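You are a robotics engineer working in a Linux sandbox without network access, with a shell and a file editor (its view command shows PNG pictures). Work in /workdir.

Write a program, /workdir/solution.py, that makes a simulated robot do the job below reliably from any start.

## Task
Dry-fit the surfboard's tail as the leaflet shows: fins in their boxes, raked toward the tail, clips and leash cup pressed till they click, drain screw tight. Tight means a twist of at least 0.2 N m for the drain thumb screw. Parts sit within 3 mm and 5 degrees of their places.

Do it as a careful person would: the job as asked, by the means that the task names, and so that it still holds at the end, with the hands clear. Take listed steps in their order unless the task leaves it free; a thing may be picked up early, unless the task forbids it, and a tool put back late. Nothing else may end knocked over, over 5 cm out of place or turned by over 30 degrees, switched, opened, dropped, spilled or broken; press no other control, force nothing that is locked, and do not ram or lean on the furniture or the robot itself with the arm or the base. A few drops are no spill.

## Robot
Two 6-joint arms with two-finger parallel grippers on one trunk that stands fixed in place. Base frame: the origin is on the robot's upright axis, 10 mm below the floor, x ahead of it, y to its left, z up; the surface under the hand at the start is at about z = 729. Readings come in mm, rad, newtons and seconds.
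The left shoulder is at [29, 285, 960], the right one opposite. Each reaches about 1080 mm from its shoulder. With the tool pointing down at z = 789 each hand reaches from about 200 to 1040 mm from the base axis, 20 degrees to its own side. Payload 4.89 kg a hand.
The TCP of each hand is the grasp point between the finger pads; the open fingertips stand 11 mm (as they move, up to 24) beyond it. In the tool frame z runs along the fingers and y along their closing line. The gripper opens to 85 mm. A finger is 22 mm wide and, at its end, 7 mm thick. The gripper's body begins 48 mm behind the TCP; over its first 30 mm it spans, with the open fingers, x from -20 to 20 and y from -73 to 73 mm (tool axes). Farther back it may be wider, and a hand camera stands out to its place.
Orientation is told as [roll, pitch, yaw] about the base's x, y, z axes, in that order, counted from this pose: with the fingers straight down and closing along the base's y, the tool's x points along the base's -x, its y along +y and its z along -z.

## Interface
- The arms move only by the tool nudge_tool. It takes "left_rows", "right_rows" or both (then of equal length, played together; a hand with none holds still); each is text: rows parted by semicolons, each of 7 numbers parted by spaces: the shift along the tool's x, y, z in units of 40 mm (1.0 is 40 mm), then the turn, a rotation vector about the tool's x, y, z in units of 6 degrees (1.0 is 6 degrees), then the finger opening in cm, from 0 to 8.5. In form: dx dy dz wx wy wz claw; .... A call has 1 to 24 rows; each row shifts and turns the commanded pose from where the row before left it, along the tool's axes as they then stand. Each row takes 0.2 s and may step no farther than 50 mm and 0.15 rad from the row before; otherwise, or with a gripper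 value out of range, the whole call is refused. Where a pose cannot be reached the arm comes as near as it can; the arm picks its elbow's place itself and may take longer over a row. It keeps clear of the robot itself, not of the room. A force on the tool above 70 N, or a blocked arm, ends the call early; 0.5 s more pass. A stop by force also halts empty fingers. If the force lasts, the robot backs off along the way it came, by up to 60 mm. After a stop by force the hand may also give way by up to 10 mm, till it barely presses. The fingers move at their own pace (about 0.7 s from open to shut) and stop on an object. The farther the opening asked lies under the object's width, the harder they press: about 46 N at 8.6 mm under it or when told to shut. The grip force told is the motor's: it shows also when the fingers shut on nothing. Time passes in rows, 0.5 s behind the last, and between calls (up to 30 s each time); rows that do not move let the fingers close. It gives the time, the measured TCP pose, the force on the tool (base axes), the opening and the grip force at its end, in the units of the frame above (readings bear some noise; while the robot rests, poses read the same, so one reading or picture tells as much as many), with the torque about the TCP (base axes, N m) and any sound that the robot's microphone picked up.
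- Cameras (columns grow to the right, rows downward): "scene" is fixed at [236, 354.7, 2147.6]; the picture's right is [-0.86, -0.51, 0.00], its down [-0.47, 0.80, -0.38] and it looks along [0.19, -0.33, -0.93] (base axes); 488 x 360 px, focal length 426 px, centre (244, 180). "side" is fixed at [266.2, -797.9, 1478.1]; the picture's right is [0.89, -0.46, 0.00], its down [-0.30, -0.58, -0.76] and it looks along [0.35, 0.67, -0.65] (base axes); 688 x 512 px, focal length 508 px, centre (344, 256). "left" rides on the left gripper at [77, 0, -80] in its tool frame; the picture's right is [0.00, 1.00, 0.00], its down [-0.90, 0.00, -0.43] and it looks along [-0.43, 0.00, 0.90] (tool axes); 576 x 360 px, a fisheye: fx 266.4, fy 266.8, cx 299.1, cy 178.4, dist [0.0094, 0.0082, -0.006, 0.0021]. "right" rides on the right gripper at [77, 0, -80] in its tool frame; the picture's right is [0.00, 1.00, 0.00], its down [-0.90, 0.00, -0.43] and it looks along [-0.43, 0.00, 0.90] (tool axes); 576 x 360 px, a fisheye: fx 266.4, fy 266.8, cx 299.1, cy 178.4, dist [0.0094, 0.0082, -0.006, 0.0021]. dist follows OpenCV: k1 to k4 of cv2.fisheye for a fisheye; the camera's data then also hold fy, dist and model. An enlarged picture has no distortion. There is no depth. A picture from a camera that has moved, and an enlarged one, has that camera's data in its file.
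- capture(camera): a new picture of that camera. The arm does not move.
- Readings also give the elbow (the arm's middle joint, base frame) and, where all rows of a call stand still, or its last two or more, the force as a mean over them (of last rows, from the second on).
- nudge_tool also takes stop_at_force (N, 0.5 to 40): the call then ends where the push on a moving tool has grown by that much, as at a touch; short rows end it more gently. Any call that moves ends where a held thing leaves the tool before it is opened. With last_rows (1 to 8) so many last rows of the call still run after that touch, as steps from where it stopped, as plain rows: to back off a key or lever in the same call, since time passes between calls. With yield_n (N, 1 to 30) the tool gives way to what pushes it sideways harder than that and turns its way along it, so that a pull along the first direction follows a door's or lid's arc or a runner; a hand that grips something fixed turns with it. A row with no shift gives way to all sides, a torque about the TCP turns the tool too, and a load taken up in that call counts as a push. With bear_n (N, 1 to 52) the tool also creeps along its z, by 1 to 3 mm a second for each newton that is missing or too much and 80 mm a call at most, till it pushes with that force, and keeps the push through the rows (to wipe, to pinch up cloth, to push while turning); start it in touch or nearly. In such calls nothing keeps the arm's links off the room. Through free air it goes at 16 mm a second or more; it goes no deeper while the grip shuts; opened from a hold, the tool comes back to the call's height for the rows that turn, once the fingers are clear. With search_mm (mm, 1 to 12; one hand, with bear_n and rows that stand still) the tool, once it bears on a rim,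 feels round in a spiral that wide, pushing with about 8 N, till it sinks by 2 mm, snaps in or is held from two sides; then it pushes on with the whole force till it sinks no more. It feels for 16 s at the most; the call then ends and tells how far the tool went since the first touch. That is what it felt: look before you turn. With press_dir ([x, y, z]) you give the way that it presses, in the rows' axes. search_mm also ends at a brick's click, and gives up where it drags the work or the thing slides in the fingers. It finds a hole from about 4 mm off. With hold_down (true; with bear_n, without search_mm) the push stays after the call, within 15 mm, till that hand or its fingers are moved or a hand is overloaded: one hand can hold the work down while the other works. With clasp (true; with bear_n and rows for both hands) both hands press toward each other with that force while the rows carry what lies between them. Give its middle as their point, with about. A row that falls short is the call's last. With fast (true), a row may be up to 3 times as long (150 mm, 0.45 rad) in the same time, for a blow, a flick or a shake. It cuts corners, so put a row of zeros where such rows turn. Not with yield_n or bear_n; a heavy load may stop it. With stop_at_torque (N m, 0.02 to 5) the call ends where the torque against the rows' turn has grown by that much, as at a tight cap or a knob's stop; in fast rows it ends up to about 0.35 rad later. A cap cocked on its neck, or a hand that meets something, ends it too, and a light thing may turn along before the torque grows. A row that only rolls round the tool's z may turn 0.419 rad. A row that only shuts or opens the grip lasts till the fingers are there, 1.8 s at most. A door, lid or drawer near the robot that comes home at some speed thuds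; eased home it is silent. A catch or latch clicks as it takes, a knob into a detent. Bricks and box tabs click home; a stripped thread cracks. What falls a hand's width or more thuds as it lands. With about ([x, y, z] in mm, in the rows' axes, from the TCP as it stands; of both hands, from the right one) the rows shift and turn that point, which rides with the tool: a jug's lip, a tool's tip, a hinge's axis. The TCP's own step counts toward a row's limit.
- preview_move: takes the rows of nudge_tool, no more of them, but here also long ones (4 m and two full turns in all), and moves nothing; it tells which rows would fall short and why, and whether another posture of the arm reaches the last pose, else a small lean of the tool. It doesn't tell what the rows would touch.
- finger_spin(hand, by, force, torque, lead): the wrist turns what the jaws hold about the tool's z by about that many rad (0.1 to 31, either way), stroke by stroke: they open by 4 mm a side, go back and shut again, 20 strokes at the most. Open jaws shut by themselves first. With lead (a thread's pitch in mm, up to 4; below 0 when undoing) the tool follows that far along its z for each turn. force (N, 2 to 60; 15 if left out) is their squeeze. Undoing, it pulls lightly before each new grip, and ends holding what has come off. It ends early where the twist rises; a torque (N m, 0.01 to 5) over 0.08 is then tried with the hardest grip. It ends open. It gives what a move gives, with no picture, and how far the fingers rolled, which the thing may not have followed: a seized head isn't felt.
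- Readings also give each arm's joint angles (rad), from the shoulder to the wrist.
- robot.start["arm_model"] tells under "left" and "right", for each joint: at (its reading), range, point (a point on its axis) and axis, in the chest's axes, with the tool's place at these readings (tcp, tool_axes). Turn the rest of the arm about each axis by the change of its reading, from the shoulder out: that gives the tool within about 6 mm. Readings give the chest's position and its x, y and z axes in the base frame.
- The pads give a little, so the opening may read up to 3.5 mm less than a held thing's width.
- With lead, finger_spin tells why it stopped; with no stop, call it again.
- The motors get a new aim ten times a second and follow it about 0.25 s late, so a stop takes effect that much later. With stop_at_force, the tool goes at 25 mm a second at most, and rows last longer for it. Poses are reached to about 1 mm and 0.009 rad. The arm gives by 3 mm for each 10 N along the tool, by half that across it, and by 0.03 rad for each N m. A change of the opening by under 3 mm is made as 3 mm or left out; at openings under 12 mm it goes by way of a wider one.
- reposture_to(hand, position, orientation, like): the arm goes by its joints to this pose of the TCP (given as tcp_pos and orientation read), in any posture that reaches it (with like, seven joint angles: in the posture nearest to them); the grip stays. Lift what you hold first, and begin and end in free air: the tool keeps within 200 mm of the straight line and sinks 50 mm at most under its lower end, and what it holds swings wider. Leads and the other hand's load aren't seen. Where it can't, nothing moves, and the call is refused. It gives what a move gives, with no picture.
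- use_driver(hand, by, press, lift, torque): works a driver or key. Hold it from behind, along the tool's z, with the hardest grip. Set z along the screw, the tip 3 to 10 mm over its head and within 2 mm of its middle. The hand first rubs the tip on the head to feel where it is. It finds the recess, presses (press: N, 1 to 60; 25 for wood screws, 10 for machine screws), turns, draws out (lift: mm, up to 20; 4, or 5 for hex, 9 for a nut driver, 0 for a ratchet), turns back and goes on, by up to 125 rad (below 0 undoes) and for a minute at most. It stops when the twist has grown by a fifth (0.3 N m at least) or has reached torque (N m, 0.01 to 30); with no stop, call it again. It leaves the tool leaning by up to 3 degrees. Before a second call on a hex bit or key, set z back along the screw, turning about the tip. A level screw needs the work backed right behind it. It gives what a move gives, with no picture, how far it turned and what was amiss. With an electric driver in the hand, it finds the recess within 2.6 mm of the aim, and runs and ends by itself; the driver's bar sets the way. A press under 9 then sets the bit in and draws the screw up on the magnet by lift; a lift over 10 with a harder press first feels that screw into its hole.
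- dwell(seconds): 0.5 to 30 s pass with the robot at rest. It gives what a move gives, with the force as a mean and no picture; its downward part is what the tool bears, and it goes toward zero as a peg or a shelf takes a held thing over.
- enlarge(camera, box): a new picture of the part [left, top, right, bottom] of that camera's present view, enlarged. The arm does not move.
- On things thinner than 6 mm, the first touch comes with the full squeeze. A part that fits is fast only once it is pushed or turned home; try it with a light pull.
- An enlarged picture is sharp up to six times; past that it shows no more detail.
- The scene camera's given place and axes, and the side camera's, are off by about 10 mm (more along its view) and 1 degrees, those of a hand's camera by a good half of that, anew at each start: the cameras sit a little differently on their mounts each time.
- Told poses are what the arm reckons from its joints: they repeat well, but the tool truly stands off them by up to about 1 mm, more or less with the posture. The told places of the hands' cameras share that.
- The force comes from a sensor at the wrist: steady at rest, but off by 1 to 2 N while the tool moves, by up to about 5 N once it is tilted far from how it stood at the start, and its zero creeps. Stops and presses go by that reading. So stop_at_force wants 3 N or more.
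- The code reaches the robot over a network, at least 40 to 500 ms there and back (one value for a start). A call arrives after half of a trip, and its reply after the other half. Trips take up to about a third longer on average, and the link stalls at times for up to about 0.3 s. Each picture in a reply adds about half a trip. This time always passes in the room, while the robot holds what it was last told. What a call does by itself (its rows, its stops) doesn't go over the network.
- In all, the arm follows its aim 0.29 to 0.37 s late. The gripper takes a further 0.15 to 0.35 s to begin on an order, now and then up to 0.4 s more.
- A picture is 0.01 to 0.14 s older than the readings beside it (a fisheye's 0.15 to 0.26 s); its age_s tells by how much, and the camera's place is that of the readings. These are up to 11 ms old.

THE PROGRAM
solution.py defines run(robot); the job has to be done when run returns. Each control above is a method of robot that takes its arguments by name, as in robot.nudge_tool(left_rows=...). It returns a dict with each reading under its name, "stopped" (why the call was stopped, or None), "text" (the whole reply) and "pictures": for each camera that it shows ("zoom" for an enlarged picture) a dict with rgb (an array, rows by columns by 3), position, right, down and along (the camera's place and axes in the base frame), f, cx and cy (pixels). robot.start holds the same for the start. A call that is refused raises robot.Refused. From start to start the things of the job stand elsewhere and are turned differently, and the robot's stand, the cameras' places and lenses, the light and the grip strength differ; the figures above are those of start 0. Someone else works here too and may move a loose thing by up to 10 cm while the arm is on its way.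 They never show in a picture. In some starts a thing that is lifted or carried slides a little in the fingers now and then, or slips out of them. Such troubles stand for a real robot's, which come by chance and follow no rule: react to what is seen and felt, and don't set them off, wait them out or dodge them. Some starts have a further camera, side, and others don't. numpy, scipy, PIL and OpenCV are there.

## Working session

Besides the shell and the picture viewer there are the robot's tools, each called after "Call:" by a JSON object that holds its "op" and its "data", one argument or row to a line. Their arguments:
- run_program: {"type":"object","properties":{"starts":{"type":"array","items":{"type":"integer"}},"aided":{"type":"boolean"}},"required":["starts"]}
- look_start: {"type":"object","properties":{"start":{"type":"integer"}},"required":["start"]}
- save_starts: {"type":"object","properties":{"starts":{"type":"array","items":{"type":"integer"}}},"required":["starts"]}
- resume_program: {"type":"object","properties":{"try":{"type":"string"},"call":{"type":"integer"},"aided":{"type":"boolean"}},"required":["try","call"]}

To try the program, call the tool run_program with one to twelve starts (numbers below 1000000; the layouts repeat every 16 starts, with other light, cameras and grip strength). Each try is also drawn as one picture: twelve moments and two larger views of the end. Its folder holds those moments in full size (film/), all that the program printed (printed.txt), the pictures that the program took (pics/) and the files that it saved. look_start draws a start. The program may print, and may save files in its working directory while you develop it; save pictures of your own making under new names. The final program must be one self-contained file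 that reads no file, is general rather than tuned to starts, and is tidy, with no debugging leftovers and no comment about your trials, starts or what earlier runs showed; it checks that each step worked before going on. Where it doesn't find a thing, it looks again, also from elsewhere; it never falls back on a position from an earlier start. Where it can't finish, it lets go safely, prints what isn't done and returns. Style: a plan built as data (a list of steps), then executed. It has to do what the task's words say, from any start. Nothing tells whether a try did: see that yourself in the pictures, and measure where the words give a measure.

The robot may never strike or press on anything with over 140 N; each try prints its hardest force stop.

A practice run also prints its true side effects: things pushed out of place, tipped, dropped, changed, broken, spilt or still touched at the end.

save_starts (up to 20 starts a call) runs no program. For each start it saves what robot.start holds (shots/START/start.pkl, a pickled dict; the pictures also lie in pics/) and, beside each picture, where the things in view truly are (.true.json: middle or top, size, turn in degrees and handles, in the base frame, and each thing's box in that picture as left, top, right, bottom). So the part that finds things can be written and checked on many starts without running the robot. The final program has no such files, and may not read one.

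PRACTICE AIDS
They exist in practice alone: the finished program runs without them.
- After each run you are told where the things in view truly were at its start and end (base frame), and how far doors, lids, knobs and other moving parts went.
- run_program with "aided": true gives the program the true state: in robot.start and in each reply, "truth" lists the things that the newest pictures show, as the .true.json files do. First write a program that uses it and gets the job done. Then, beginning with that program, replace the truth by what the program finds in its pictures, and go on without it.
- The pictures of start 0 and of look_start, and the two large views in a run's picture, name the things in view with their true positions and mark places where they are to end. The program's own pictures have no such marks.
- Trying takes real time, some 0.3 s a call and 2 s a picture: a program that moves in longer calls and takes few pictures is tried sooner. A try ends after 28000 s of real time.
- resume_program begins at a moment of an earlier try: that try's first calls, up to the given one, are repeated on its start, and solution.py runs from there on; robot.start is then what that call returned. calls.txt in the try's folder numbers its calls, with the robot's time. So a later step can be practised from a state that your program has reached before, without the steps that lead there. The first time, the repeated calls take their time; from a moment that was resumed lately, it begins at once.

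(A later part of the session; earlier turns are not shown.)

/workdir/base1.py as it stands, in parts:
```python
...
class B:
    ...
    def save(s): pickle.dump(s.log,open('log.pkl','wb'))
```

Call:
{"op": "run_program", "data": {
  "starts": [205,206,207,208,209,210,211,212,213,214,215,216]
}}

```text
start 205: the program ran to its end; ended at 1556 s after 628 calls; force stops 0; side effects: none; picture: runs/083_start205/film.png
truly, at the start (base frame, mm): long fin box middle [720.0, -236.0, 741.0], turned -96.0 degrees; keel fin middle [749.0, -545.0, 825.0], turned 57.0 degrees; short fin box middle [593.0, -199.0, 741.0], turned -101.0 degrees; small side fin middle [575.0, -430.0, 796.0], turned 57.0 degrees; short fin box middle [831.0, -274.0, 741.0], turned -101.0 degrees; small side fin middle [619.0, -459.0, 796.0], turned 57.0 degrees; medium fin box middle [780.0, -244.0, 741.0], turned -100.0 degrees; large side fin middle [661.0, -489.0, 806.0], turned 57.0 degrees; medium fin box middle [637.0, -244.0, 741.0], turned -103.0 degrees; large side fin middle [705.0, -518.0, 806.0], turned 57.0 degrees; drain collar middle [553.0, -50.0, 741.0], turned -133.0 degrees; lock clip middle [462.0, -499.0, 751.0], turned -101.0 degrees; lock clip middle [472.0, -450.0, 751.0], turned -101.0 degrees; lock clip middle [482.0, -401.0, 751.0], turned -101.0 degrees; lock clip middle [492.0, -352.0, 751.0], turned -101.0 degrees; lock clip middle [502.0, -303.0, 751.0], turned -101.0 degrees
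truly, at the end (base frame, mm): long fin box middle [741.0, 95.0, 801.0], turned -102.0 degrees; keel fin middle [735.0, 68.0, 882.0], turned 78.0 degrees; short fin box middle [629.0, 103.0, 801.0], turned -102.0 degrees; small side fin middle [624.0, 75.0, 853.0], turned 78.0 degrees; short fin box middle [846.0, 58.0, 801.0], turned -102.0 degrees; small side fin middle [840.0, 30.0, 853.0], turned 78.0 degrees; medium fin box middle [931.0, 198.0, 801.0], turned 78.0 degrees; large side fin middle [601.0, 238.0, 863.0], turned 78.0 degrees; medium fin box middle [607.0, 266.0, 801.0], turned -102.0 degrees; large side fin middle [925.0, 170.0, 863.0], turned 78.0 degrees; drain collar middle [778.0, 271.0, 801.0], turned 177.0 degrees; lock clip middle [755.0, 164.0, 815.0], turned -102.0 degrees; lock clip middle [855.0, 102.0, 815.0], turned 78.0 degrees; lock clip middle [639.0, 148.0, 815.0], turned 78.0 degrees; lock clip middle [943.0, 253.0, 815.0], turned 78.0 degrees; lock clip middle [619.0, 321.0, 815.0], turned 78.0 degrees
the tail is fitted

start 206: the program ran to its end; ended at 1468 s after 603 calls; force stops 0; side effects: none; picture: runs/083_start206/film.png
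truly, at the start (base frame, mm): long fin box middle [697.0, 139.0, 731.0], turned -76.0 degrees; keel fin middle [894.0, -117.0, 813.0], turned 95.0 degrees; short fin box middle [596.0, 74.0, 731.0], turned -77.0 degrees; small side fin middle [689.0, -135.0, 784.0], turned 95.0 degrees; short fin box middle [824.0, 124.0, 731.0], turned -81.0 degrees; small side fin middle [740.0, -131.0, 784.0], turned 95.0 degrees; medium fin box middle [764.0, 151.0, 731.0], turned -81.0 degrees; large side fin middle [792.0, -127.0, 794.0], turned 95.0 degrees; medium fin box middle [643.0, 95.0, 731.0], turned -73.0 degrees; large side fin middle [843.0, -123.0, 794.0], turned 95.0 degrees; drain collar middle [462.0, 172.0, 731.0], turned -93.0 degrees; lock clip middle [518.0, -195.0, 740.0], turned -92.0 degrees; lock clip middle [520.0, -146.0, 740.0], turned -92.0 degrees; lock clip middle [522.0, -96.0, 740.0], turned -92.0 degrees; lock clip middle [524.0, -47.0, 740.0], turned -92.0 degrees; lock clip middle [526.0, 2.0, 740.0], turned -92.0 degrees
truly, at the end (base frame, mm): long fin box middle [602.0, 415.0, 790.0], turned -77.0 degrees; keel fin middle [608.0, 388.0, 869.0], turned 103.0 degrees; short fin box middle [499.0, 376.0, 790.0], turned -78.0 degrees; small side fin middle [505.0, 349.0, 841.0], turned 102.0 degrees; short fin box middle [711.0, 424.0, 790.0], turned -77.0 degrees; small side fin middle [718.0, 397.0, 841.0], turned 103.0 degrees; medium fin box middle [731.0, 585.0, 790.0], turned -77.0 degrees; large side fin middle [419.0, 486.0, 851.0], turned 103.0 degrees; medium fin box middle [413.0, 514.0, 790.0], turned -77.0 degrees; large side fin middle [737.0, 556.0, 851.0], turned 103.0 degrees; drain collar middle [563.0, 588.0,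 790.0], turned -110.0 degrees; lock clip middle [586.0, 483.0, 804.0], turned 103.0 degrees; lock clip middle [701.0, 468.0, 804.0], turned -78.0 degrees; lock clip middle [489.0, 420.0, 804.0], turned -77.0 degrees; lock clip middle [719.0, 639.0, 804.0], turned -77.0 degrees; lock clip middle [400.0, 568.0, 804.0], turned -77.0 degrees
the tail is fitted

start 207: the program ran to its end; ended at 1515 s after 637 calls; force stops 0; side effects: none; picture: runs/083_start207/film.png
truly, at the start (base frame, mm): long fin box middle [827.0, -16.0, 736.0], turned -91.0 degrees; keel fin middle [849.0, -339.0, 814.0], turned 96.0 degrees; short fin box middle [657.0, -19.0, 736.0], turned -112.0 degrees; small side fin middle [655.0, -361.0, 787.0], turned 96.0 degrees; short fin box middle [934.0, -16.0, 736.0], turned -97.0 degrees; small side fin middle [704.0, -356.0, 787.0], turned 96.0 degrees; medium fin box middle [871.0, -97.0, 736.0], turned -99.0 degrees; large side fin middle [752.0, -352.0, 796.0], turned 96.0 degrees; medium fin box middle [756.0, -64.0, 736.0], turned -96.0 degrees; large side fin middle [801.0, -346.0, 796.0], turned 96.0 degrees; drain collar middle [632.0, 191.0, 736.0], turned -127.0 degrees; lock clip middle [527.0, -350.0, 745.0], turned -100.0 degrees; lock clip middle [535.0, -304.0, 745.0], turned -100.0 degrees; lock clip middle [543.0, -258.0, 745.0], turned -100.0 degrees; lock clip middle [551.0, -212.0, 745.0], turned -100.0 degrees; lock clip middle [560.0, -165.0, 745.0], turned -100.0 degrees
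truly, at the end (base frame, mm): long fin box middle [819.0, 262.0, 792.0], turned -98.0 degrees; keel fin middle [815.0, 237.0, 867.0], turned 82.0 degrees; short fin box middle [715.0, 262.0, 792.0], turned -97.0 degrees; small side fin middle [712.0, 236.0, 840.0], turned 83.0 degrees; short fin box middle [920.0, 235.0, 792.0], turned -98.0 degrees; small side fin middle [916.0, 209.0, 840.0], turned 82.0 degrees; medium fin box middle [990.0, 371.0, 792.0], turned 82.0 degrees; large side fin middle [680.0, 386.0, 850.0], turned 83.0 degrees; medium fin box middle [683.0, 413.0, 792.0], turned -98.0 degrees; large side fin middle [986.0, 344.0, 850.0], turned 82.0 degrees; drain collar middle [841.0, 429.0, 792.0], turned -176.0 degrees; lock clip middle [828.0, 328.0, 805.0], turned -98.0 degrees; lock clip middle [925.0, 277.0, 805.0], turned 82.0 degrees; lock clip middle [721.0, 305.0, 805.0], turned -97.0 degrees; lock clip middle [997.0, 424.0, 805.0], turned -98.0 degrees; lock clip middle [690.0, 465.0, 805.0], turned -98.0 degrees
the tail is fitted

start 208: the program ran to its end; ended at 1858 s after 702 calls; force stops 0; side effects: none; picture: runs/083_start208/film.png
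truly, at the start (base frame, mm): long fin box middle [717.0, -176.0, 742.0], turned -99.0 degrees; keel fin middle [767.0, -476.0, 829.0], turned 71.0 degrees; short fin box middle [582.0, -120.0, 742.0], turned -104.0 degrees; small side fin middle [563.0, -405.0, 799.0], turned 71.0 degrees; short fin box middle [836.0, -208.0, 742.0], turned -103.0 degrees; small side fin middle [614.0, -423.0, 799.0], turned 71.0 degrees; medium fin box middle [777.0, -218.0, 742.0], turned -95.0 degrees; large side fin middle [665.0, -442.0, 809.0], turned 71.0 degrees; medium fin box middle [652.0, -201.0, 742.0], turned -106.0 degrees; large side fin middle [716.0, -460.0, 809.0], turned 71.0 degrees; drain collar middle [534.0, -110.0, 742.0], turned -125.0 degrees; lock clip middle [412.0, -450.0, 752.0], turned -99.0 degrees; lock clip middle [421.0, -399.0, 752.0], turned -99.0 degrees; lock clip middle [429.0, -347.0, 752.0], turned -99.0 degrees; lock clip middle [437.0, -296.0, 752.0], turned -99.0 degrees; lock clip middle [445.0, -244.0, 752.0], turned -99.0 degrees
truly, at the end (base frame, mm): long fin box middle [728.0, 117.0, 804.0], turned -101.0 degrees; keel fin middle [722.0, 89.0, 888.0], turned 79.0 degrees; short fin box middle [613.0, 124.0, 804.0], turned -101.0 degrees; small side fin middle [607.0, 95.0, 858.0], turned 79.0 degrees; short fin box middle [837.0, 79.0, 804.0], turned -101.0 degrees; small side fin middle [831.0, 51.0, 858.0], turned 78.0 degrees; medium fin box middle [925.0, 226.0, 804.0], turned 79.0 degrees; large side fin middle [582.0, 263.0, 868.0], turned 79.0 degrees; medium fin box middle [588.0, 293.0, 804.0], turned -101.0 degrees; large side fin middle [919.0, 197.0, 868.0], turned 79.0 degrees; drain collar middle [764.0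, 300.0, 804.0], turned -156.0 degrees; lock clip middle [742.0, 189.0, 819.0], turned -101.0 degrees; lock clip middle [847.0, 126.0, 819.0], turned 79.0 degrees; lock clip middle [622.0, 170.0, 819.0], turned 79.0 degrees; lock clip middle [936.0, 283.0, 819.0], turned -102.0 degrees; lock clip middle [599.0, 350.0, 819.0], turned -101.0 degrees
setback: the left arm was held up: stopped in row 3 (left hand): the held thing left the tool; the commanded pose is now the measured one
setback: the left arm was held up: stopped in row 20 (left hand): the held thing left the tool; the commanded pose is now the measured one
the tail is fitted

start 209: the program ran to its end; ended at 1647 s after 596 calls; force stops 0; side effects: none; picture: runs/083_start209/film.png
truly, at the start (base frame, mm): long fin box middle [738.0, -63.0, 722.0], turned -93.0 degrees; keel fin middle [871.0, -329.0, 804.0], turned 104.0 degrees; short fin box middle [614.0, -121.0, 722.0], turned -94.0 degrees; small side fin middle [673.0, -378.0, 776.0], turned 104.0 degrees; short fin box middle [849.0, -85.0, 722.0], turned -86.0 degrees; small side fin middle [722.0, -366.0, 776.0], turned 104.0 degrees; medium fin box middle [791.0, -50.0, 722.0], turned -91.0 degrees; large side fin middle [772.0, -355.0, 786.0], turned 104.0 degrees; medium fin box middle [681.0, -20.0, 722.0], turned -98.0 degrees; large side fin middle [821.0, -343.0, 786.0], turned 104.0 degrees; drain collar middle [599.0, 6.0, 722.0], turned -61.0 degrees; lock clip middle [487.0, -374.0, 732.0], turned -98.0 degrees; lock clip middle [493.0, -326.0, 732.0], turned -98.0 degrees; lock clip middle [499.0, -277.0, 732.0], turned -98.0 degrees; lock clip middle [506.0, -228.0, 732.0], turned -98.0 degrees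; lock clip middle [512.0, -180.0, 732.0], turned -98.0 degrees
truly, at the end (base frame, mm): long fin box middle [688.0, 234.0, 781.0], turned -91.0 degrees; keel fin middle [688.0, 207.0, 860.0], turned 89.0 degrees; short fin box middle [580.0, 221.0, 781.0], turned -91.0 degrees; small side fin middle [580.0, 193.0, 832.0], turned 89.0 degrees; short fin box middle [796.0, 217.0, 781.0], turned -91.0 degrees; small side fin middle [796.0, 190.0, 832.0], turned 89.0 degrees; medium fin box middle [852.0, 368.0, 781.0], turned -91.0 degrees; large side fin middle [529.0, 345.0, 842.0], turned 89.0 degrees; medium fin box middle [529.0, 373.0, 781.0], turned -91.0 degrees; large side fin middle [852.0, 340.0, 842.0], turned 89.0 degrees; drain collar middle [691.0, 410.0, 781.0], turned -33.0 degrees; lock clip middle [690.0, 303.0, 795.0], turned -91.0 degrees; lock clip middle [797.0, 262.0, 795.0], turned 89.0 degrees; lock clip middle [581.0, 265.0, 795.0], turned -91.0 degrees; lock clip middle [853.0, 423.0, 795.0], turned -91.0 degrees; lock clip middle [530.0, 428.0, 795.0], turned -91.0 degrees
the tail is fitted

start 210: the program ran to its end; ended at 1569 s after 652 calls; force stops 0; side effects: none; picture: runs/083_start210/film.png
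truly, at the start (base frame, mm): long fin box middle [860.0, -38.0, 739.0], turned -90.0 degrees; keel fin middle [999.0, -284.0, 820.0], turned 89.0 degrees; short fin box middle [716.0, 65.0, 739.0], turned -99.0 degrees; small side fin middle [799.0, -281.0, 792.0], turned 89.0 degrees; short fin box middle [980.0, 17.0, 739.0], turned -93.0 degrees; small side fin middle [849.0, -282.0, 792.0], turned 89.0 degrees; medium fin box middle [913.0, -16.0, 739.0], turned -88.0 degrees; large side fin middle [899.0, -284.0, 801.0], turned 89.0 degrees; medium fin box middle [804.0, -46.0, 739.0], turned -80.0 degrees; large side fin middle [949.0, -285.0, 801.0], turned 89.0 degrees; drain collar middle [592.0, 107.0, 739.0], turned -93.0 degrees; lock clip middle [639.0, -347.0, 749.0], turned -97.0 degrees; lock clip middle [645.0, -299.0, 749.0], turned -97.0 degrees; lock clip middle [651.0, -251.0, 749.0], turned -97.0 degrees; lock clip middle [658.0, -204.0, 749.0], turned -97.0 degrees; lock clip middle [664.0, -156.0, 749.0], turned -97.0 degrees
truly, at the end (base frame, mm): long fin box middle [784.0, 313.0, 797.0], turned -85.0 degrees; keel fin middle [787.0, 287.0, 874.0], turned 95.0 degrees; short fin box middle [679.0, 290.0, 797.0], turned -85.0 degrees; small side fin middle [682.0, 263.0, 847.0], turned 95.0 degrees; short fin box middle [891.0, 307.0, 797.0], turned -85.0 degrees; small side fin middle [893.0, 280.0, 847.0], turned 94.0 degrees; medium fin box middle [932.0, 460.0, 797.0], turned -85.0 degrees; large side fin middle [618.0, 406.0, 856.0], turned 95.0 degrees; medium fin box middle [615.0, 434.0, 797.0], turned -85.0 degrees; large side fin middle [934.0, 432.0, 856.0], turned 95.0 degrees; drain collar middle [770.0, 485.0,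 797.0], turned -115.0 degrees; lock clip middle [778.0, 380.0, 810.0], turned -85.0 degrees; lock clip middle [887.0, 351.0, 810.0], turned 95.0 degrees; lock clip middle [676.0, 333.0, 810.0], turned 94.0 degrees; lock clip middle [927.0, 513.0, 810.0], turned 95.0 degrees; lock clip middle [610.0, 487.0, 810.0], turned -85.0 degrees
setback: the left arm was held up: stopped in row 19 (left hand): the held thing left the tool; the commanded pose is now the measured one
the tail is fitted

start 211: the program ran to its end; ended at 11406 s after 3233 calls; force stops 1, the hardest at 70 N; side effects: fin holder tipped; clip holder tipped; fin holder on the floor; clip holder on the floor; tail fin0 on the floor; tail fin1 on the floor; picture: runs/083_start211/film.png
truly, at the start (base frame, mm): long fin box middle [724.0, 12.0, 724.0], turned -91.0 degrees; keel fin middle [852.0, -210.0, 810.0], turned 101.0 degrees; short fin box middle [563.0, 4.0, 724.0], turned -79.0 degrees; small side fin middle [641.0, -250.0, 780.0], turned 101.0 degrees; short fin box middle [837.0, 15.0, 724.0], turned -81.0 degrees; small side fin middle [694.0, -240.0, 780.0], turned 101.0 degrees; medium fin box middle [785.0, 25.0, 724.0], turned -83.0 degrees; large side fin middle [747.0, -231.0, 790.0], turned 101.0 degrees; medium fin box middle [660.0, -30.0, 724.0], turned -85.0 degrees; large side fin middle [800.0, -221.0, 790.0], turned 101.0 degrees; drain collar middle [458.0, 240.0, 724.0], turned -69.0 degrees; lock clip middle [523.0, -268.0, 734.0], turned -82.0 degrees; lock clip middle [516.0, -216.0, 734.0], turned -82.0 degrees; lock clip middle [508.0, -165.0, 734.0], turned -82.0 degrees; lock clip middle [500.0, -114.0, 734.0], turned -82.0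 degrees; lock clip middle [493.0, -63.0, 734.0], turned -82.0 degrees
truly, at the end (base frame, mm): long fin box middle [640.0, 340.0, 786.0], turned -84.0 degrees; keel fin middle [152.0, 240.0, -6.0], turned 170.0 degrees; short fin box middle [529.0, 313.0, 786.0], turned -84.0 degrees; small side fin middle [-176.0, 375.0, -4.0], turned -40.0 degrees; short fin box middle [755.0, 338.0, 786.0], turned -83.0 degrees; small side fin middle [43.0, 402.0, -6.0], turned -172.0 degrees; medium fin box middle [794.0, 504.0, 786.0], turned -84.0 degrees; large side fin middle [520.0, -102.0, 714.0], turned 141.0 degrees; medium fin box middle [455.0, 465.0, 786.0], turned -84.0 degrees; large side fin middle [-88.0, 272.0, -6.0], turned 128.0 degrees; drain collar middle [553.0, 237.0, 724.0], turned -64.0 degrees; lock clip middle [162.0, -41.0, 59.0], turned -138.0 degrees; lock clip middle [316.0, 15.0, 0.0], turned 90.0 degrees; lock clip middle [325.0, 83.0, 0.0], turned -29.0 degrees; lock clip middle [298.0, 193.0, 5.0], turned -166.0 degrees; lock clip middle [319.0, 309.0, 0.0], turned 45.0 degrees
setback: the fingers did not close on the collar
setback: no loose collar was found
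setback: the collar is not where it was
setback: no loose collar was found
setback: the collar cannot be taken where it lies
setback: the right arm has met something
setback: the right arm has met something
setback: the right arm was held up: stopped in row 14 (right hand): the force on the tool passed its limit at 70 N (the readings are from after the stop); the commanded pose is now the measured one
setback: the left arm has met something
setback: the collar cannot be taken where it lies
setback: no loose collar was found
setback: no loose collar was found
setback: no loose collar was found
setback: no loose collar was found
not done: fit, collar, drain, press
not done: fit, cup, leash, click
not done: fit, screw, drain, tighten
not done: fit, keel, middle, straighten
not done: fit, large fin, front right, inspect
not done: fit, large fin, front left, inspect
not done: fit, small fin, rear right, inspect
not done: fit, small fin, rear left, inspect
not done: fit, clip, front left, click
not done: fit, clip, front right, click
not done: fit, clip, rear left, click
not done: fit, clip, rear right, click
not done: fit, clip, middle, click

start 212: the program ran to its end; ended at 2051 s after 749 calls; force stops 0; side effects: none; picture: runs/083_start212/film.png
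truly, at the start (base frame, mm): long fin box middle [741.0, 55.0, 732.0], turned -78.0 degrees; keel fin middle [828.0, -173.0, 811.0], turned 110.0 degrees; short fin box middle [584.0, -9.0, 732.0], turned -82.0 degrees; small side fin middle [643.0, -240.0, 783.0], turned 110.0 degrees; short fin box middle [857.0, 41.0, 732.0], turned -100.0 degrees; small side fin middle [689.0, -224.0, 783.0], turned 110.0 degrees; medium fin box middle [795.0, 47.0, 732.0], turned -83.0 degrees; large side fin middle [736.0, -208.0, 793.0], turned 110.0 degrees; medium fin box middle [659.0, 66.0, 732.0], turned -74.0 degrees; large side fin middle [782.0, -191.0, 793.0], turned 110.0 degrees; drain collar middle [491.0, 236.0, 732.0], turned -56.0 degrees; lock clip middle [517.0, -217.0, 741.0], turned -91.0 degrees; lock clip middle [517.0, -169.0, 741.0], turned -91.0 degrees; lock clip middle [518.0, -122.0, 741.0], turned -91.0 degrees; lock clip middle [518.0, -75.0, 741.0], turned -91.0 degrees; lock clip middle [519.0, -27.0, 741.0], turned -91.0 degrees
truly, at the end (base frame, mm): long fin box middle [648.0, 364.0, 789.0], turned -83.0 degrees; keel fin middle [652.0, 338.0, 865.0], turned 97.0 degrees; short fin box middle [547.0, 337.0, 789.0], turned -83.0 degrees; small side fin middle [550.0, 311.0, 837.0], turned 97.0 degrees; short fin box middle [753.0, 363.0, 789.0], turned -83.0 degrees; small side fin middle [756.0, 337.0, 837.0], turned 97.0 degrees; medium fin box middle [786.0, 515.0, 789.0], turned -83.0 degrees; large side fin middle [480.0, 448.0, 847.0], turned 97.0 degrees; medium fin box middle [477.0, 476.0, 789.0], turned -83.0 degrees; large side fin middle [790.0, 487.0, 847.0], turned 97.0 degrees; drain collar middle [627.0, 533.0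, 789.0], turned -123.0 degrees; lock clip middle [640.0, 430.0, 802.0], turned 97.0 degrees; lock clip middle [748.0, 406.0, 802.0], turned -83.0 degrees; lock clip middle [541.0, 380.0, 802.0], turned -83.0 degrees; lock clip middle [780.0, 567.0, 802.0], turned 97.0 degrees; lock clip middle [470.0, 528.0, 802.0], turned 97.0 degrees
setback: the left arm was held up: stopped in row 14 (left hand): the held thing left the tool; the commanded pose is now the measured one
setback: the left arm was held up: stopped in row 9 (left hand): the held thing left the tool; the commanded pose is now the measured one
setback: the left arm was held up: stopped in row 12 (left hand): the held thing left the tool; the commanded pose is now the measured one
the tail is fitted

start 213: the program ran to its end; ended at 1649 s after 653 calls; force stops 0; side effects: none; picture: runs/083_start213/film.png
truly, at the start (base frame, mm): long fin box middle [740.0, 2.0, 734.0], turned -91.0 degrees; keel fin middle [803.0, -270.0, 812.0], turned 97.0 degrees; short fin box middle [559.0, -26.0, 734.0], turned -103.0 degrees; small side fin middle [609.0, -294.0, 785.0], turned 97.0 degrees; short fin box middle [844.0, -81.0, 734.0], turned -94.0 degrees; small side fin middle [657.0, -289.0, 785.0], turned 97.0 degrees; medium fin box middle [783.0, -77.0, 734.0], turned -91.0 degrees; large side fin middle [706.0, -284.0, 794.0], turned 97.0 degrees; medium fin box middle [664.0, -50.0, 734.0], turned -100.0 degrees; large side fin middle [755.0, -278.0, 794.0], turned 97.0 degrees; drain collar middle [445.0, 186.0, 734.0], turned -97.0 degrees; lock clip middle [446.0, -341.0, 743.0], turned -95.0 degrees; lock clip middle [451.0, -294.0, 743.0], turned -95.0 degrees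; lock clip middle [455.0, -247.0, 743.0], turned -95.0 degrees; lock clip middle [459.0, -200.0, 743.0], turned -95.0 degrees; lock clip middle [463.0, -153.0, 743.0], turned -95.0 degrees
truly, at the end (base frame, mm): long fin box middle [683.0, 258.0, 790.0], turned -91.0 degrees; keel fin middle [683.0, 231.0, 866.0], turned 89.0 degrees; short fin box middle [579.0, 245.0, 790.0], turned -91.0 degrees; small side fin middle [578.0, 218.0, 839.0], turned 89.0 degrees; short fin box middle [786.0, 241.0, 790.0], turned -91.0 degrees; small side fin middle [786.0, 214.0, 839.0], turned 89.0 degrees; medium fin box middle [841.0, 387.0, 790.0], turned -91.0 degrees; large side fin middle [529.0, 365.0, 848.0], turned 89.0 degrees; medium fin box middle [530.0, 392.0, 790.0], turned -91.0 degrees; large side fin middle [840.0, 359.0, 848.0], turned 89.0 degrees; drain collar middle [686.0, 427.0, 790.0], turned -91.0 degrees; lock clip middle [684.0, 324.0, 803.0], turned -91.0 degrees; lock clip middle [787.0, 284.0, 803.0], turned -91.0 degrees; lock clip middle [580.0, 288.0, 803.0], turned -91.0 degrees; lock clip middle [842.0, 439.0, 803.0], turned -91.0 degrees; lock clip middle [531.0, 445.0, 803.0], turned -91.0 degrees
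the tail is fitted

start 214: the program ran to its end; ended at 1934 s after 736 calls; force stops 0; side effects: none; picture: runs/083_start214/film.png
truly, at the start (base frame, mm): long fin box middle [730.0, -178.0, 732.0], turned -102.0 degrees; keel fin middle [778.0, -459.0, 814.0], turned 71.0 degrees; short fin box middle [587.0, -209.0, 732.0], turned -103.0 degrees; small side fin middle [583.0, -391.0, 785.0], turned 71.0 degrees; short fin box middle [860.0, -192.0, 732.0], turned -106.0 degrees; small side fin middle [632.0, -408.0, 785.0], turned 71.0 degrees; medium fin box middle [783.0, -157.0, 732.0], turned -103.0 degrees; large side fin middle [680.0, -427.0, 795.0], turned 71.0 degrees; medium fin box middle [684.0, -151.0, 732.0], turned -104.0 degrees; large side fin middle [729.0, -444.0, 795.0], turned 71.0 degrees; drain collar middle [528.0, 0.0, 732.0], turned -101.0 degrees; lock clip middle [469.0, -456.0, 741.0], turned -103.0 degrees; lock clip middle [481.0, -408.0, 741.0], turned -103.0 degrees; lock clip middle [492.0, -359.0, 741.0], turned -103.0 degrees; lock clip middle [504.0, -311.0, 741.0], turned -103.0 degrees; lock clip middle [515.0, -263.0, 741.0], turned -103.0 degrees
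truly, at the end (base frame, mm): long fin box middle [750.0, 122.0, 791.0], turned -102.0 degrees; keel fin middle [744.0, 96.0, 870.0], turned 78.0 degrees; short fin box middle [640.0, 130.0, 791.0], turned -102.0 degrees; small side fin middle [635.0, 103.0, 842.0], turned 78.0 degrees; short fin box middle [853.0, 86.0, 791.0], turned -101.0 degrees; small side fin middle [848.0, 59.0, 842.0], turned 79.0 degrees; medium fin box middle [938.0, 226.0, 791.0], turned -102.0 degrees; large side fin middle [612.0, 263.0, 852.0], turned 79.0 degrees; medium fin box middle [618.0, 291.0, 791.0], turned 79.0 degrees; large side fin middle [932.0, 197.0, 852.0], turned 78.0 degrees; drain collar middle [786.0, 297.0, 791.0], turned -83.0 degrees; lock clip middle [764.0, 191.0, 805.0], turned -102.0 degrees; lock clip middle [862.0, 131.0, 805.0], turned 78.0 degrees; lock clip middle [649.0, 174.0, 805.0], turned 78.0 degrees; lock clip middle [949.0, 280.0, 805.0], turned 78.0 degrees; lock clip middle [629.0, 345.0, 805.0], turned -102.0 degrees
setback: the fingers did not close on the medium box
setback: the left arm was held up: stopped in row 14 (left hand): the held thing left the tool; the commanded pose is now the measured one
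the tail is fitted

start 215: the program ran to its end; ended at 2058 s after 774 calls; force stops 0; side effects: none; picture: runs/083_start215/film.png
truly, at the start (base frame, mm): long fin box middle [720.0, -152.0, 729.0], turned -105.0 degrees; keel fin middle [871.0, -496.0, 818.0], turned 64.0 degrees; short fin box middle [589.0, -145.0, 729.0], turned -98.0 degrees; small side fin middle [671.0, -400.0, 787.0], turned 64.0 degrees; short fin box middle [838.0, -230.0, 729.0], turned -99.0 degrees; small side fin middle [721.0, -424.0, 787.0], turned 64.0 degrees; medium fin box middle [787.0, -188.0, 729.0], turned -97.0 degrees; large side fin middle [770.0, -450.0, 798.0], turned 64.0 degrees; medium fin box middle [654.0, -159.0, 729.0], turned -99.0 degrees; large side fin middle [820.0, -474.0, 798.0], turned 64.0 degrees; drain collar middle [540.0, 14.0, 729.0], turned -61.0 degrees; lock clip middle [446.0, -408.0, 739.0], turned -99.0 degrees; lock clip middle [454.0, -355.0, 739.0], turned -99.0 degrees; lock clip middle [462.0, -303.0, 739.0], turned -99.0 degrees; lock clip middle [471.0, -250.0, 739.0], turned -99.0 degrees; lock clip middle [479.0, -197.0, 739.0], turned -99.0 degrees
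truly, at the end (base frame, mm): long fin box middle [724.0, 165.0, 793.0], turned -99.0 degrees; keel fin middle [720.0, 136.0, 879.0], turned 81.0 degrees; short fin box middle [606.0, 167.0, 793.0], turned -99.0 degrees; small side fin middle [601.0, 137.0, 848.0], turned 81.0 degrees; short fin box middle [838.0, 132.0, 793.0], turned -99.0 degrees; small side fin middle [834.0, 102.0, 848.0], turned 81.0 degrees; medium fin box middle [921.0, 287.0, 793.0], turned 81.0 degrees; large side fin middle [568.0, 308.0, 859.0], turned 82.0 degrees; medium fin box middle [572.0, 339.0, 793.0], turned -98.0 degrees; large side fin middle [916.0, 256.0, 859.0], turned 82.0 degrees; drain collar middle [753.0, 355.0, 793.0], turned -3.0 degrees; lock clip middle [735.0, 240.0, 808.0], turned -98.0 degrees; lock clip middle [845.0, 180.0, 808.0], turned 81.0 degrees; lock clip middle [613.0, 215.0, 808.0], turned -98.0 degrees; lock clip middle [930.0, 346.0, 808.0], turned -99.0 degrees; lock clip middle [581.0, 398.0, 808.0], turned -98.0 degrees
setback: the left arm was held up: stopped in row 5 (left hand): the held thing left the tool; the commanded pose is now the measured one
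setback: the left arm was held up: stopped in row 6 (left hand): the held thing left the tool; the commanded pose is now the measured one
setback: the left arm was held up: stopped in row 3 (left hand): the held thing left the tool; the commanded pose is now the measured one
setback: the left arm was held up: stopped in row 11 (left hand): the held thing left the tool; the commanded pose is now the measured one
the tail is fitted

start 216: the program ran to its end; ended at 1679 s after 680 calls; force stops 0; side effects: none; picture: runs/083_start216/film.png
truly, at the start (base frame, mm): long fin box middle [723.0, -65.0, 722.0], turned -87.0 degrees; keel fin middle [783.0, -405.0, 803.0], turned 66.0 degrees; short fin box middle [543.0, -22.0, 722.0], turned -98.0 degrees; small side fin middle [599.0, -324.0, 775.0], turned 66.0 degrees; short fin box middle [857.0, -94.0, 722.0], turned -88.0 degrees; small side fin middle [645.0, -345.0, 775.0], turned 66.0 degrees; medium fin box middle [793.0, -111.0, 722.0], turned -84.0 degrees; large side fin middle [690.0, -366.0, 784.0], turned 66.0 degrees; medium fin box middle [661.0, -57.0, 722.0], turned -84.0 degrees; large side fin middle [736.0, -387.0, 784.0], turned 66.0 degrees; drain collar middle [446.0, 140.0, 722.0], turned -82.0 degrees; lock clip middle [501.0, -372.0, 731.0], turned -90.0 degrees; lock clip middle [501.0, -324.0, 731.0], turned -90.0 degrees; lock clip middle [501.0, -276.0, 731.0], turned -90.0 degrees; lock clip middle [501.0, -227.0, 731.0], turned -90.0 degrees; lock clip middle [500.0, -179.0, 731.0], turned -90.0 degrees
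truly, at the end (base frame, mm): long fin box middle [688.0, 227.0, 780.0], turned -92.0 degrees; keel fin middle [687.0, 200.0, 858.0], turned 88.0 degrees; short fin box middle [581.0, 215.0, 780.0], turned -92.0 degrees; small side fin middle [580.0, 188.0, 830.0], turned 88.0 degrees; short fin box middle [793.0, 209.0, 780.0], turned -92.0 degrees; small side fin middle [793.0, 182.0, 830.0], turned 88.0 degrees; medium fin box middle [851.0, 358.0, 780.0], turned -92.0 degrees; large side fin middle [532.0, 339.0, 839.0], turned 89.0 degrees; medium fin box middle [533.0, 367.0, 780.0], turned -92.0 degrees; large side fin middle [851.0, 329.0, 839.0], turned 88.0 degrees; drain collar middle [693.0, 400.0, 780.0], turned -65.0 degrees; lock clip middle [690.0, 295.0, 793.0], turned -91.0 degrees; lock clip middle [795.0, 253.0, 793.0], turned 88.0 degrees; lock clip middle [582.0, 260.0, 793.0], turned -92.0 degrees; lock clip middle [853.0, 411.0, 793.0], turned -92.0 degrees; lock clip middle [534.0, 421.0, 793.0], turned -92.0 degrees
setback: the clip does not stand in its seat
the tail is fitted
```

```bash
cd /workdir && ls runs/083_start211 runs/083_start211/film && head -c 1500 runs/083_start211/printed.txt && grep -n -i "force on the tool passed\|thud\|sound" runs/083_start211/calls.txt | cut -c1-220 | head -20; sed -n 1,3p runs/083_start211/calls.txt | cut -c1-300; cmp solution.py bak/final_1750.py && echo same
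```

```text
runs/083_start211:
calls.txt
film
film.png
pics
printed.txt
solution.py

runs/083_start211/film:
00_0s.png
01_187s.png
02_473s.png
03_1163s.png
04_1810s.png
05_3084s.png
06_3798s.png
07_5180s.png
08_6386s.png
09_8707s.png
10_10163s.png
11_11406s.png
setback: the fingers did not close on the collar
setback: no loose collar was found
setback: the collar is not where it was
setback: no loose collar was found
setback: the collar cannot be taken where it lies
setback: the right arm has met something
setback: the right arm has met something
setback: the right arm was held up: stopped in row 14 (right hand): the force on the tool passed its limit at 70 N (the readings are from after the stop); the commanded pose is now the measured one
setback: the left arm has met something
setback: the collar cannot be taken where it lies
setback: no loose collar was found
setback: no loose collar was found
setback: no loose collar was found
setback: no loose collar was found
not done: fit, collar, drain, press
not done: fit, cup, leash, click
not done: fit, screw, drain, tighten
not done: fit, keel, middle, straighten
not done: fit, large fin, front right, inspect
not done: fit, large fin, front left, inspect
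not done: fit, small fin, rear right, inspect
not done: fit, small fin, rear left, inspect
not done: fit, clip, front left, click
not done: fit, clip, front right, click
not done: fit, clip, rear left, click
not done: fit, clip, rear right, click
not done: fit, clip, middle, click
1 4.3 s nudge_tool
2 6.6 s nudge_tool
3 6.8 s enlarge
same
```

View /workdir/runs/083_start211/film.png

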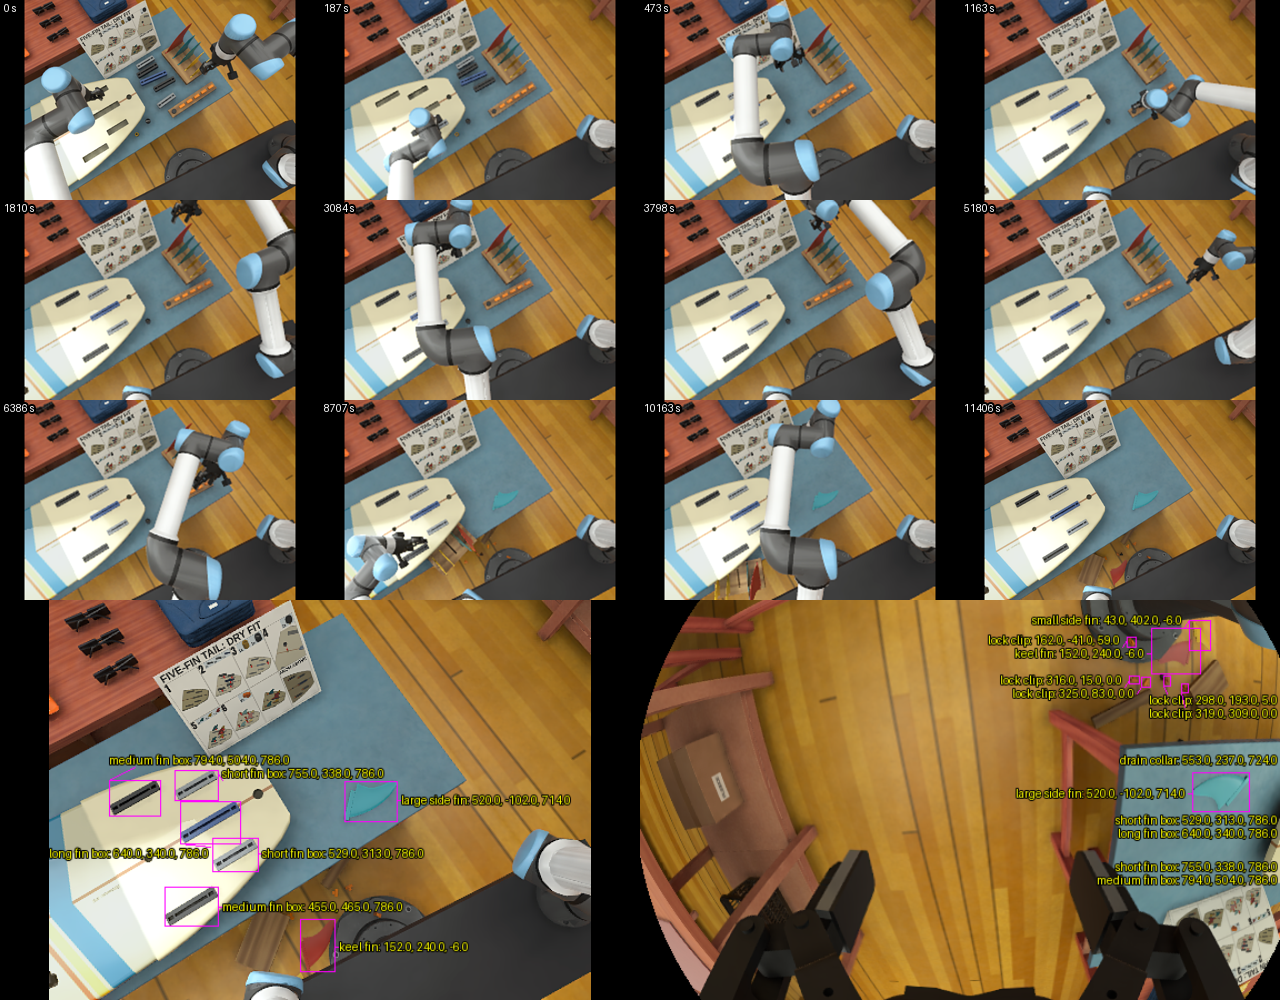

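```bash
cd /workdir && timeout 20 python -c "
import glob
from PIL import Image, ImageDraw
S=[s for s in range(205,217) if s!=211]
M=Image.new('RGB',(4*488,3*360))
for i,s in enumerate(S):
    im=Image.open(glob.glob(f'runs/083_start{s}/film/11_*')[0]).convert('RGB'); im.thumbnail((488,360))
    ImageDraw.Draw(im).text((4,4),str(s),fill='yellow'); M.paste(im,(i%4*488,i//4*360))
M.save('v/ends_083.png')"
```

```text
(no output)
```

View /workdir/v/ends_083.png

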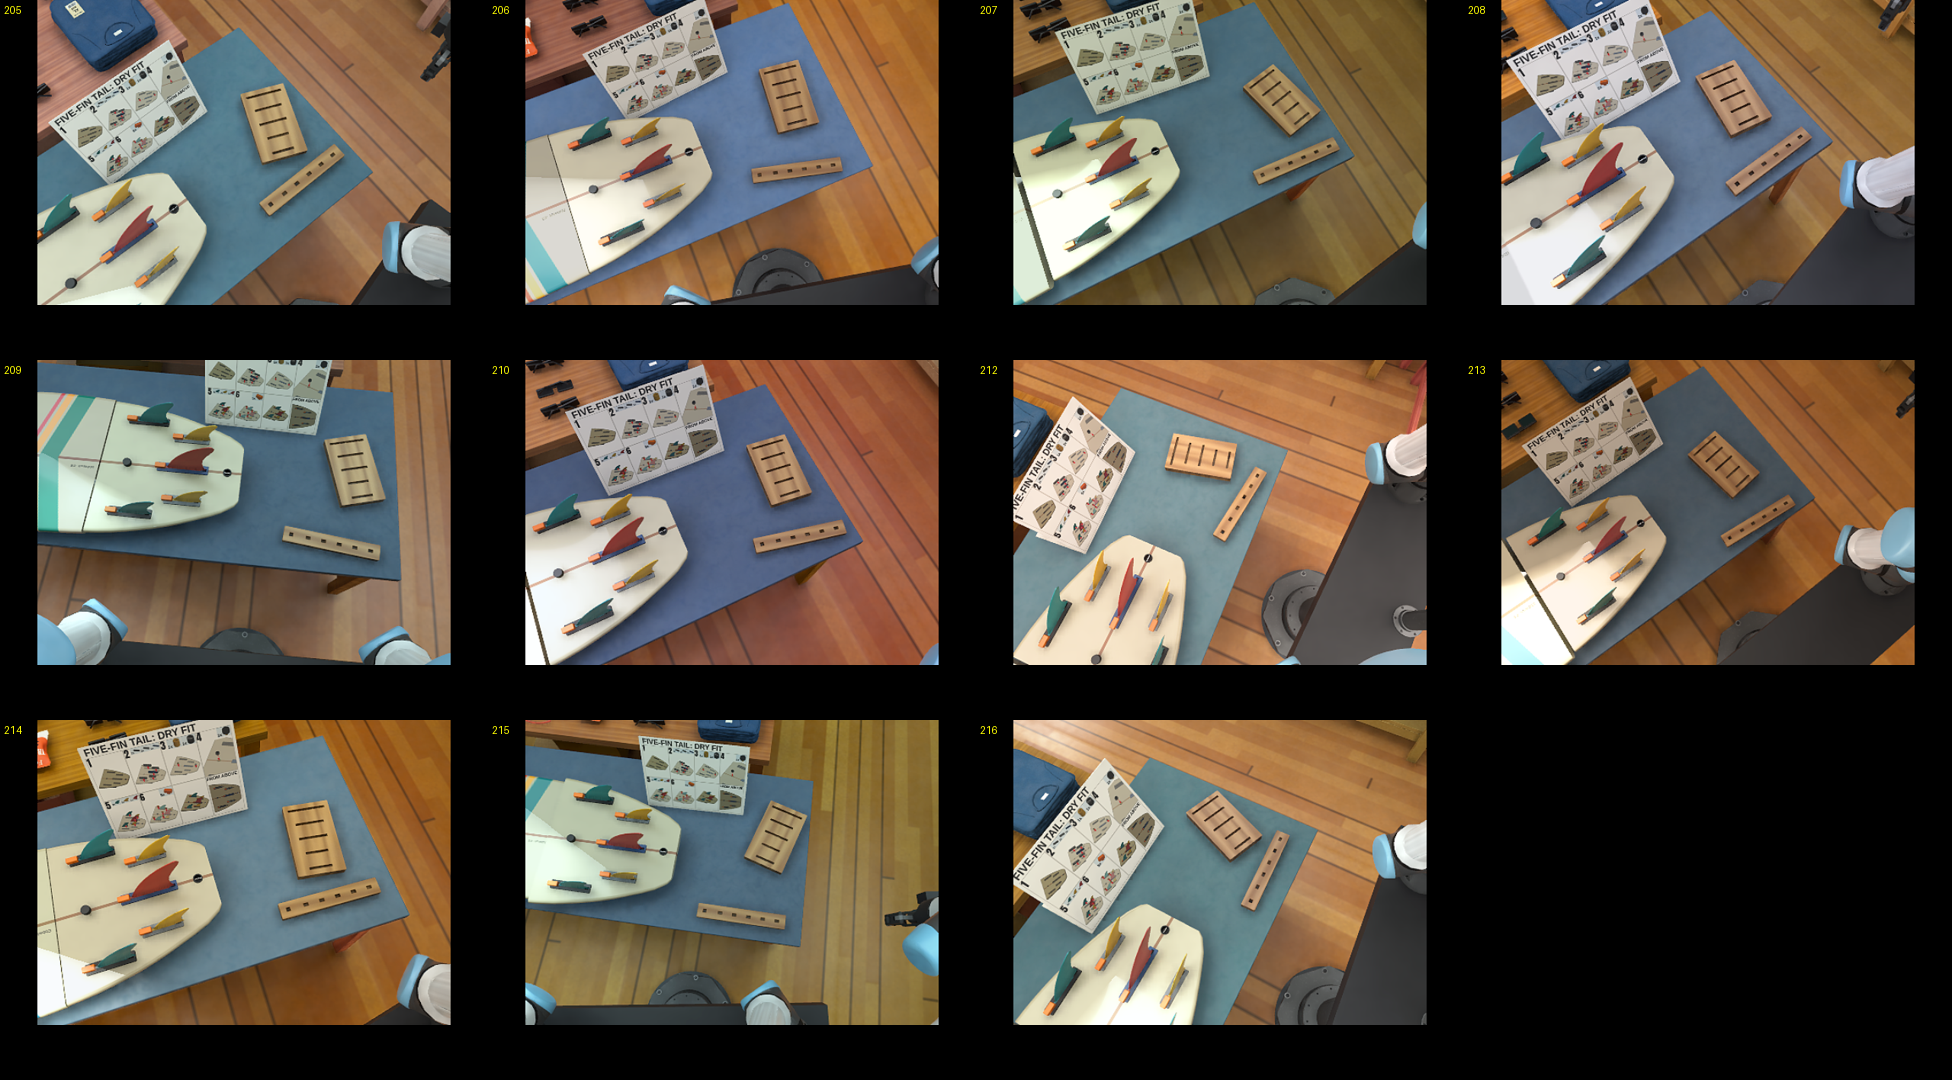

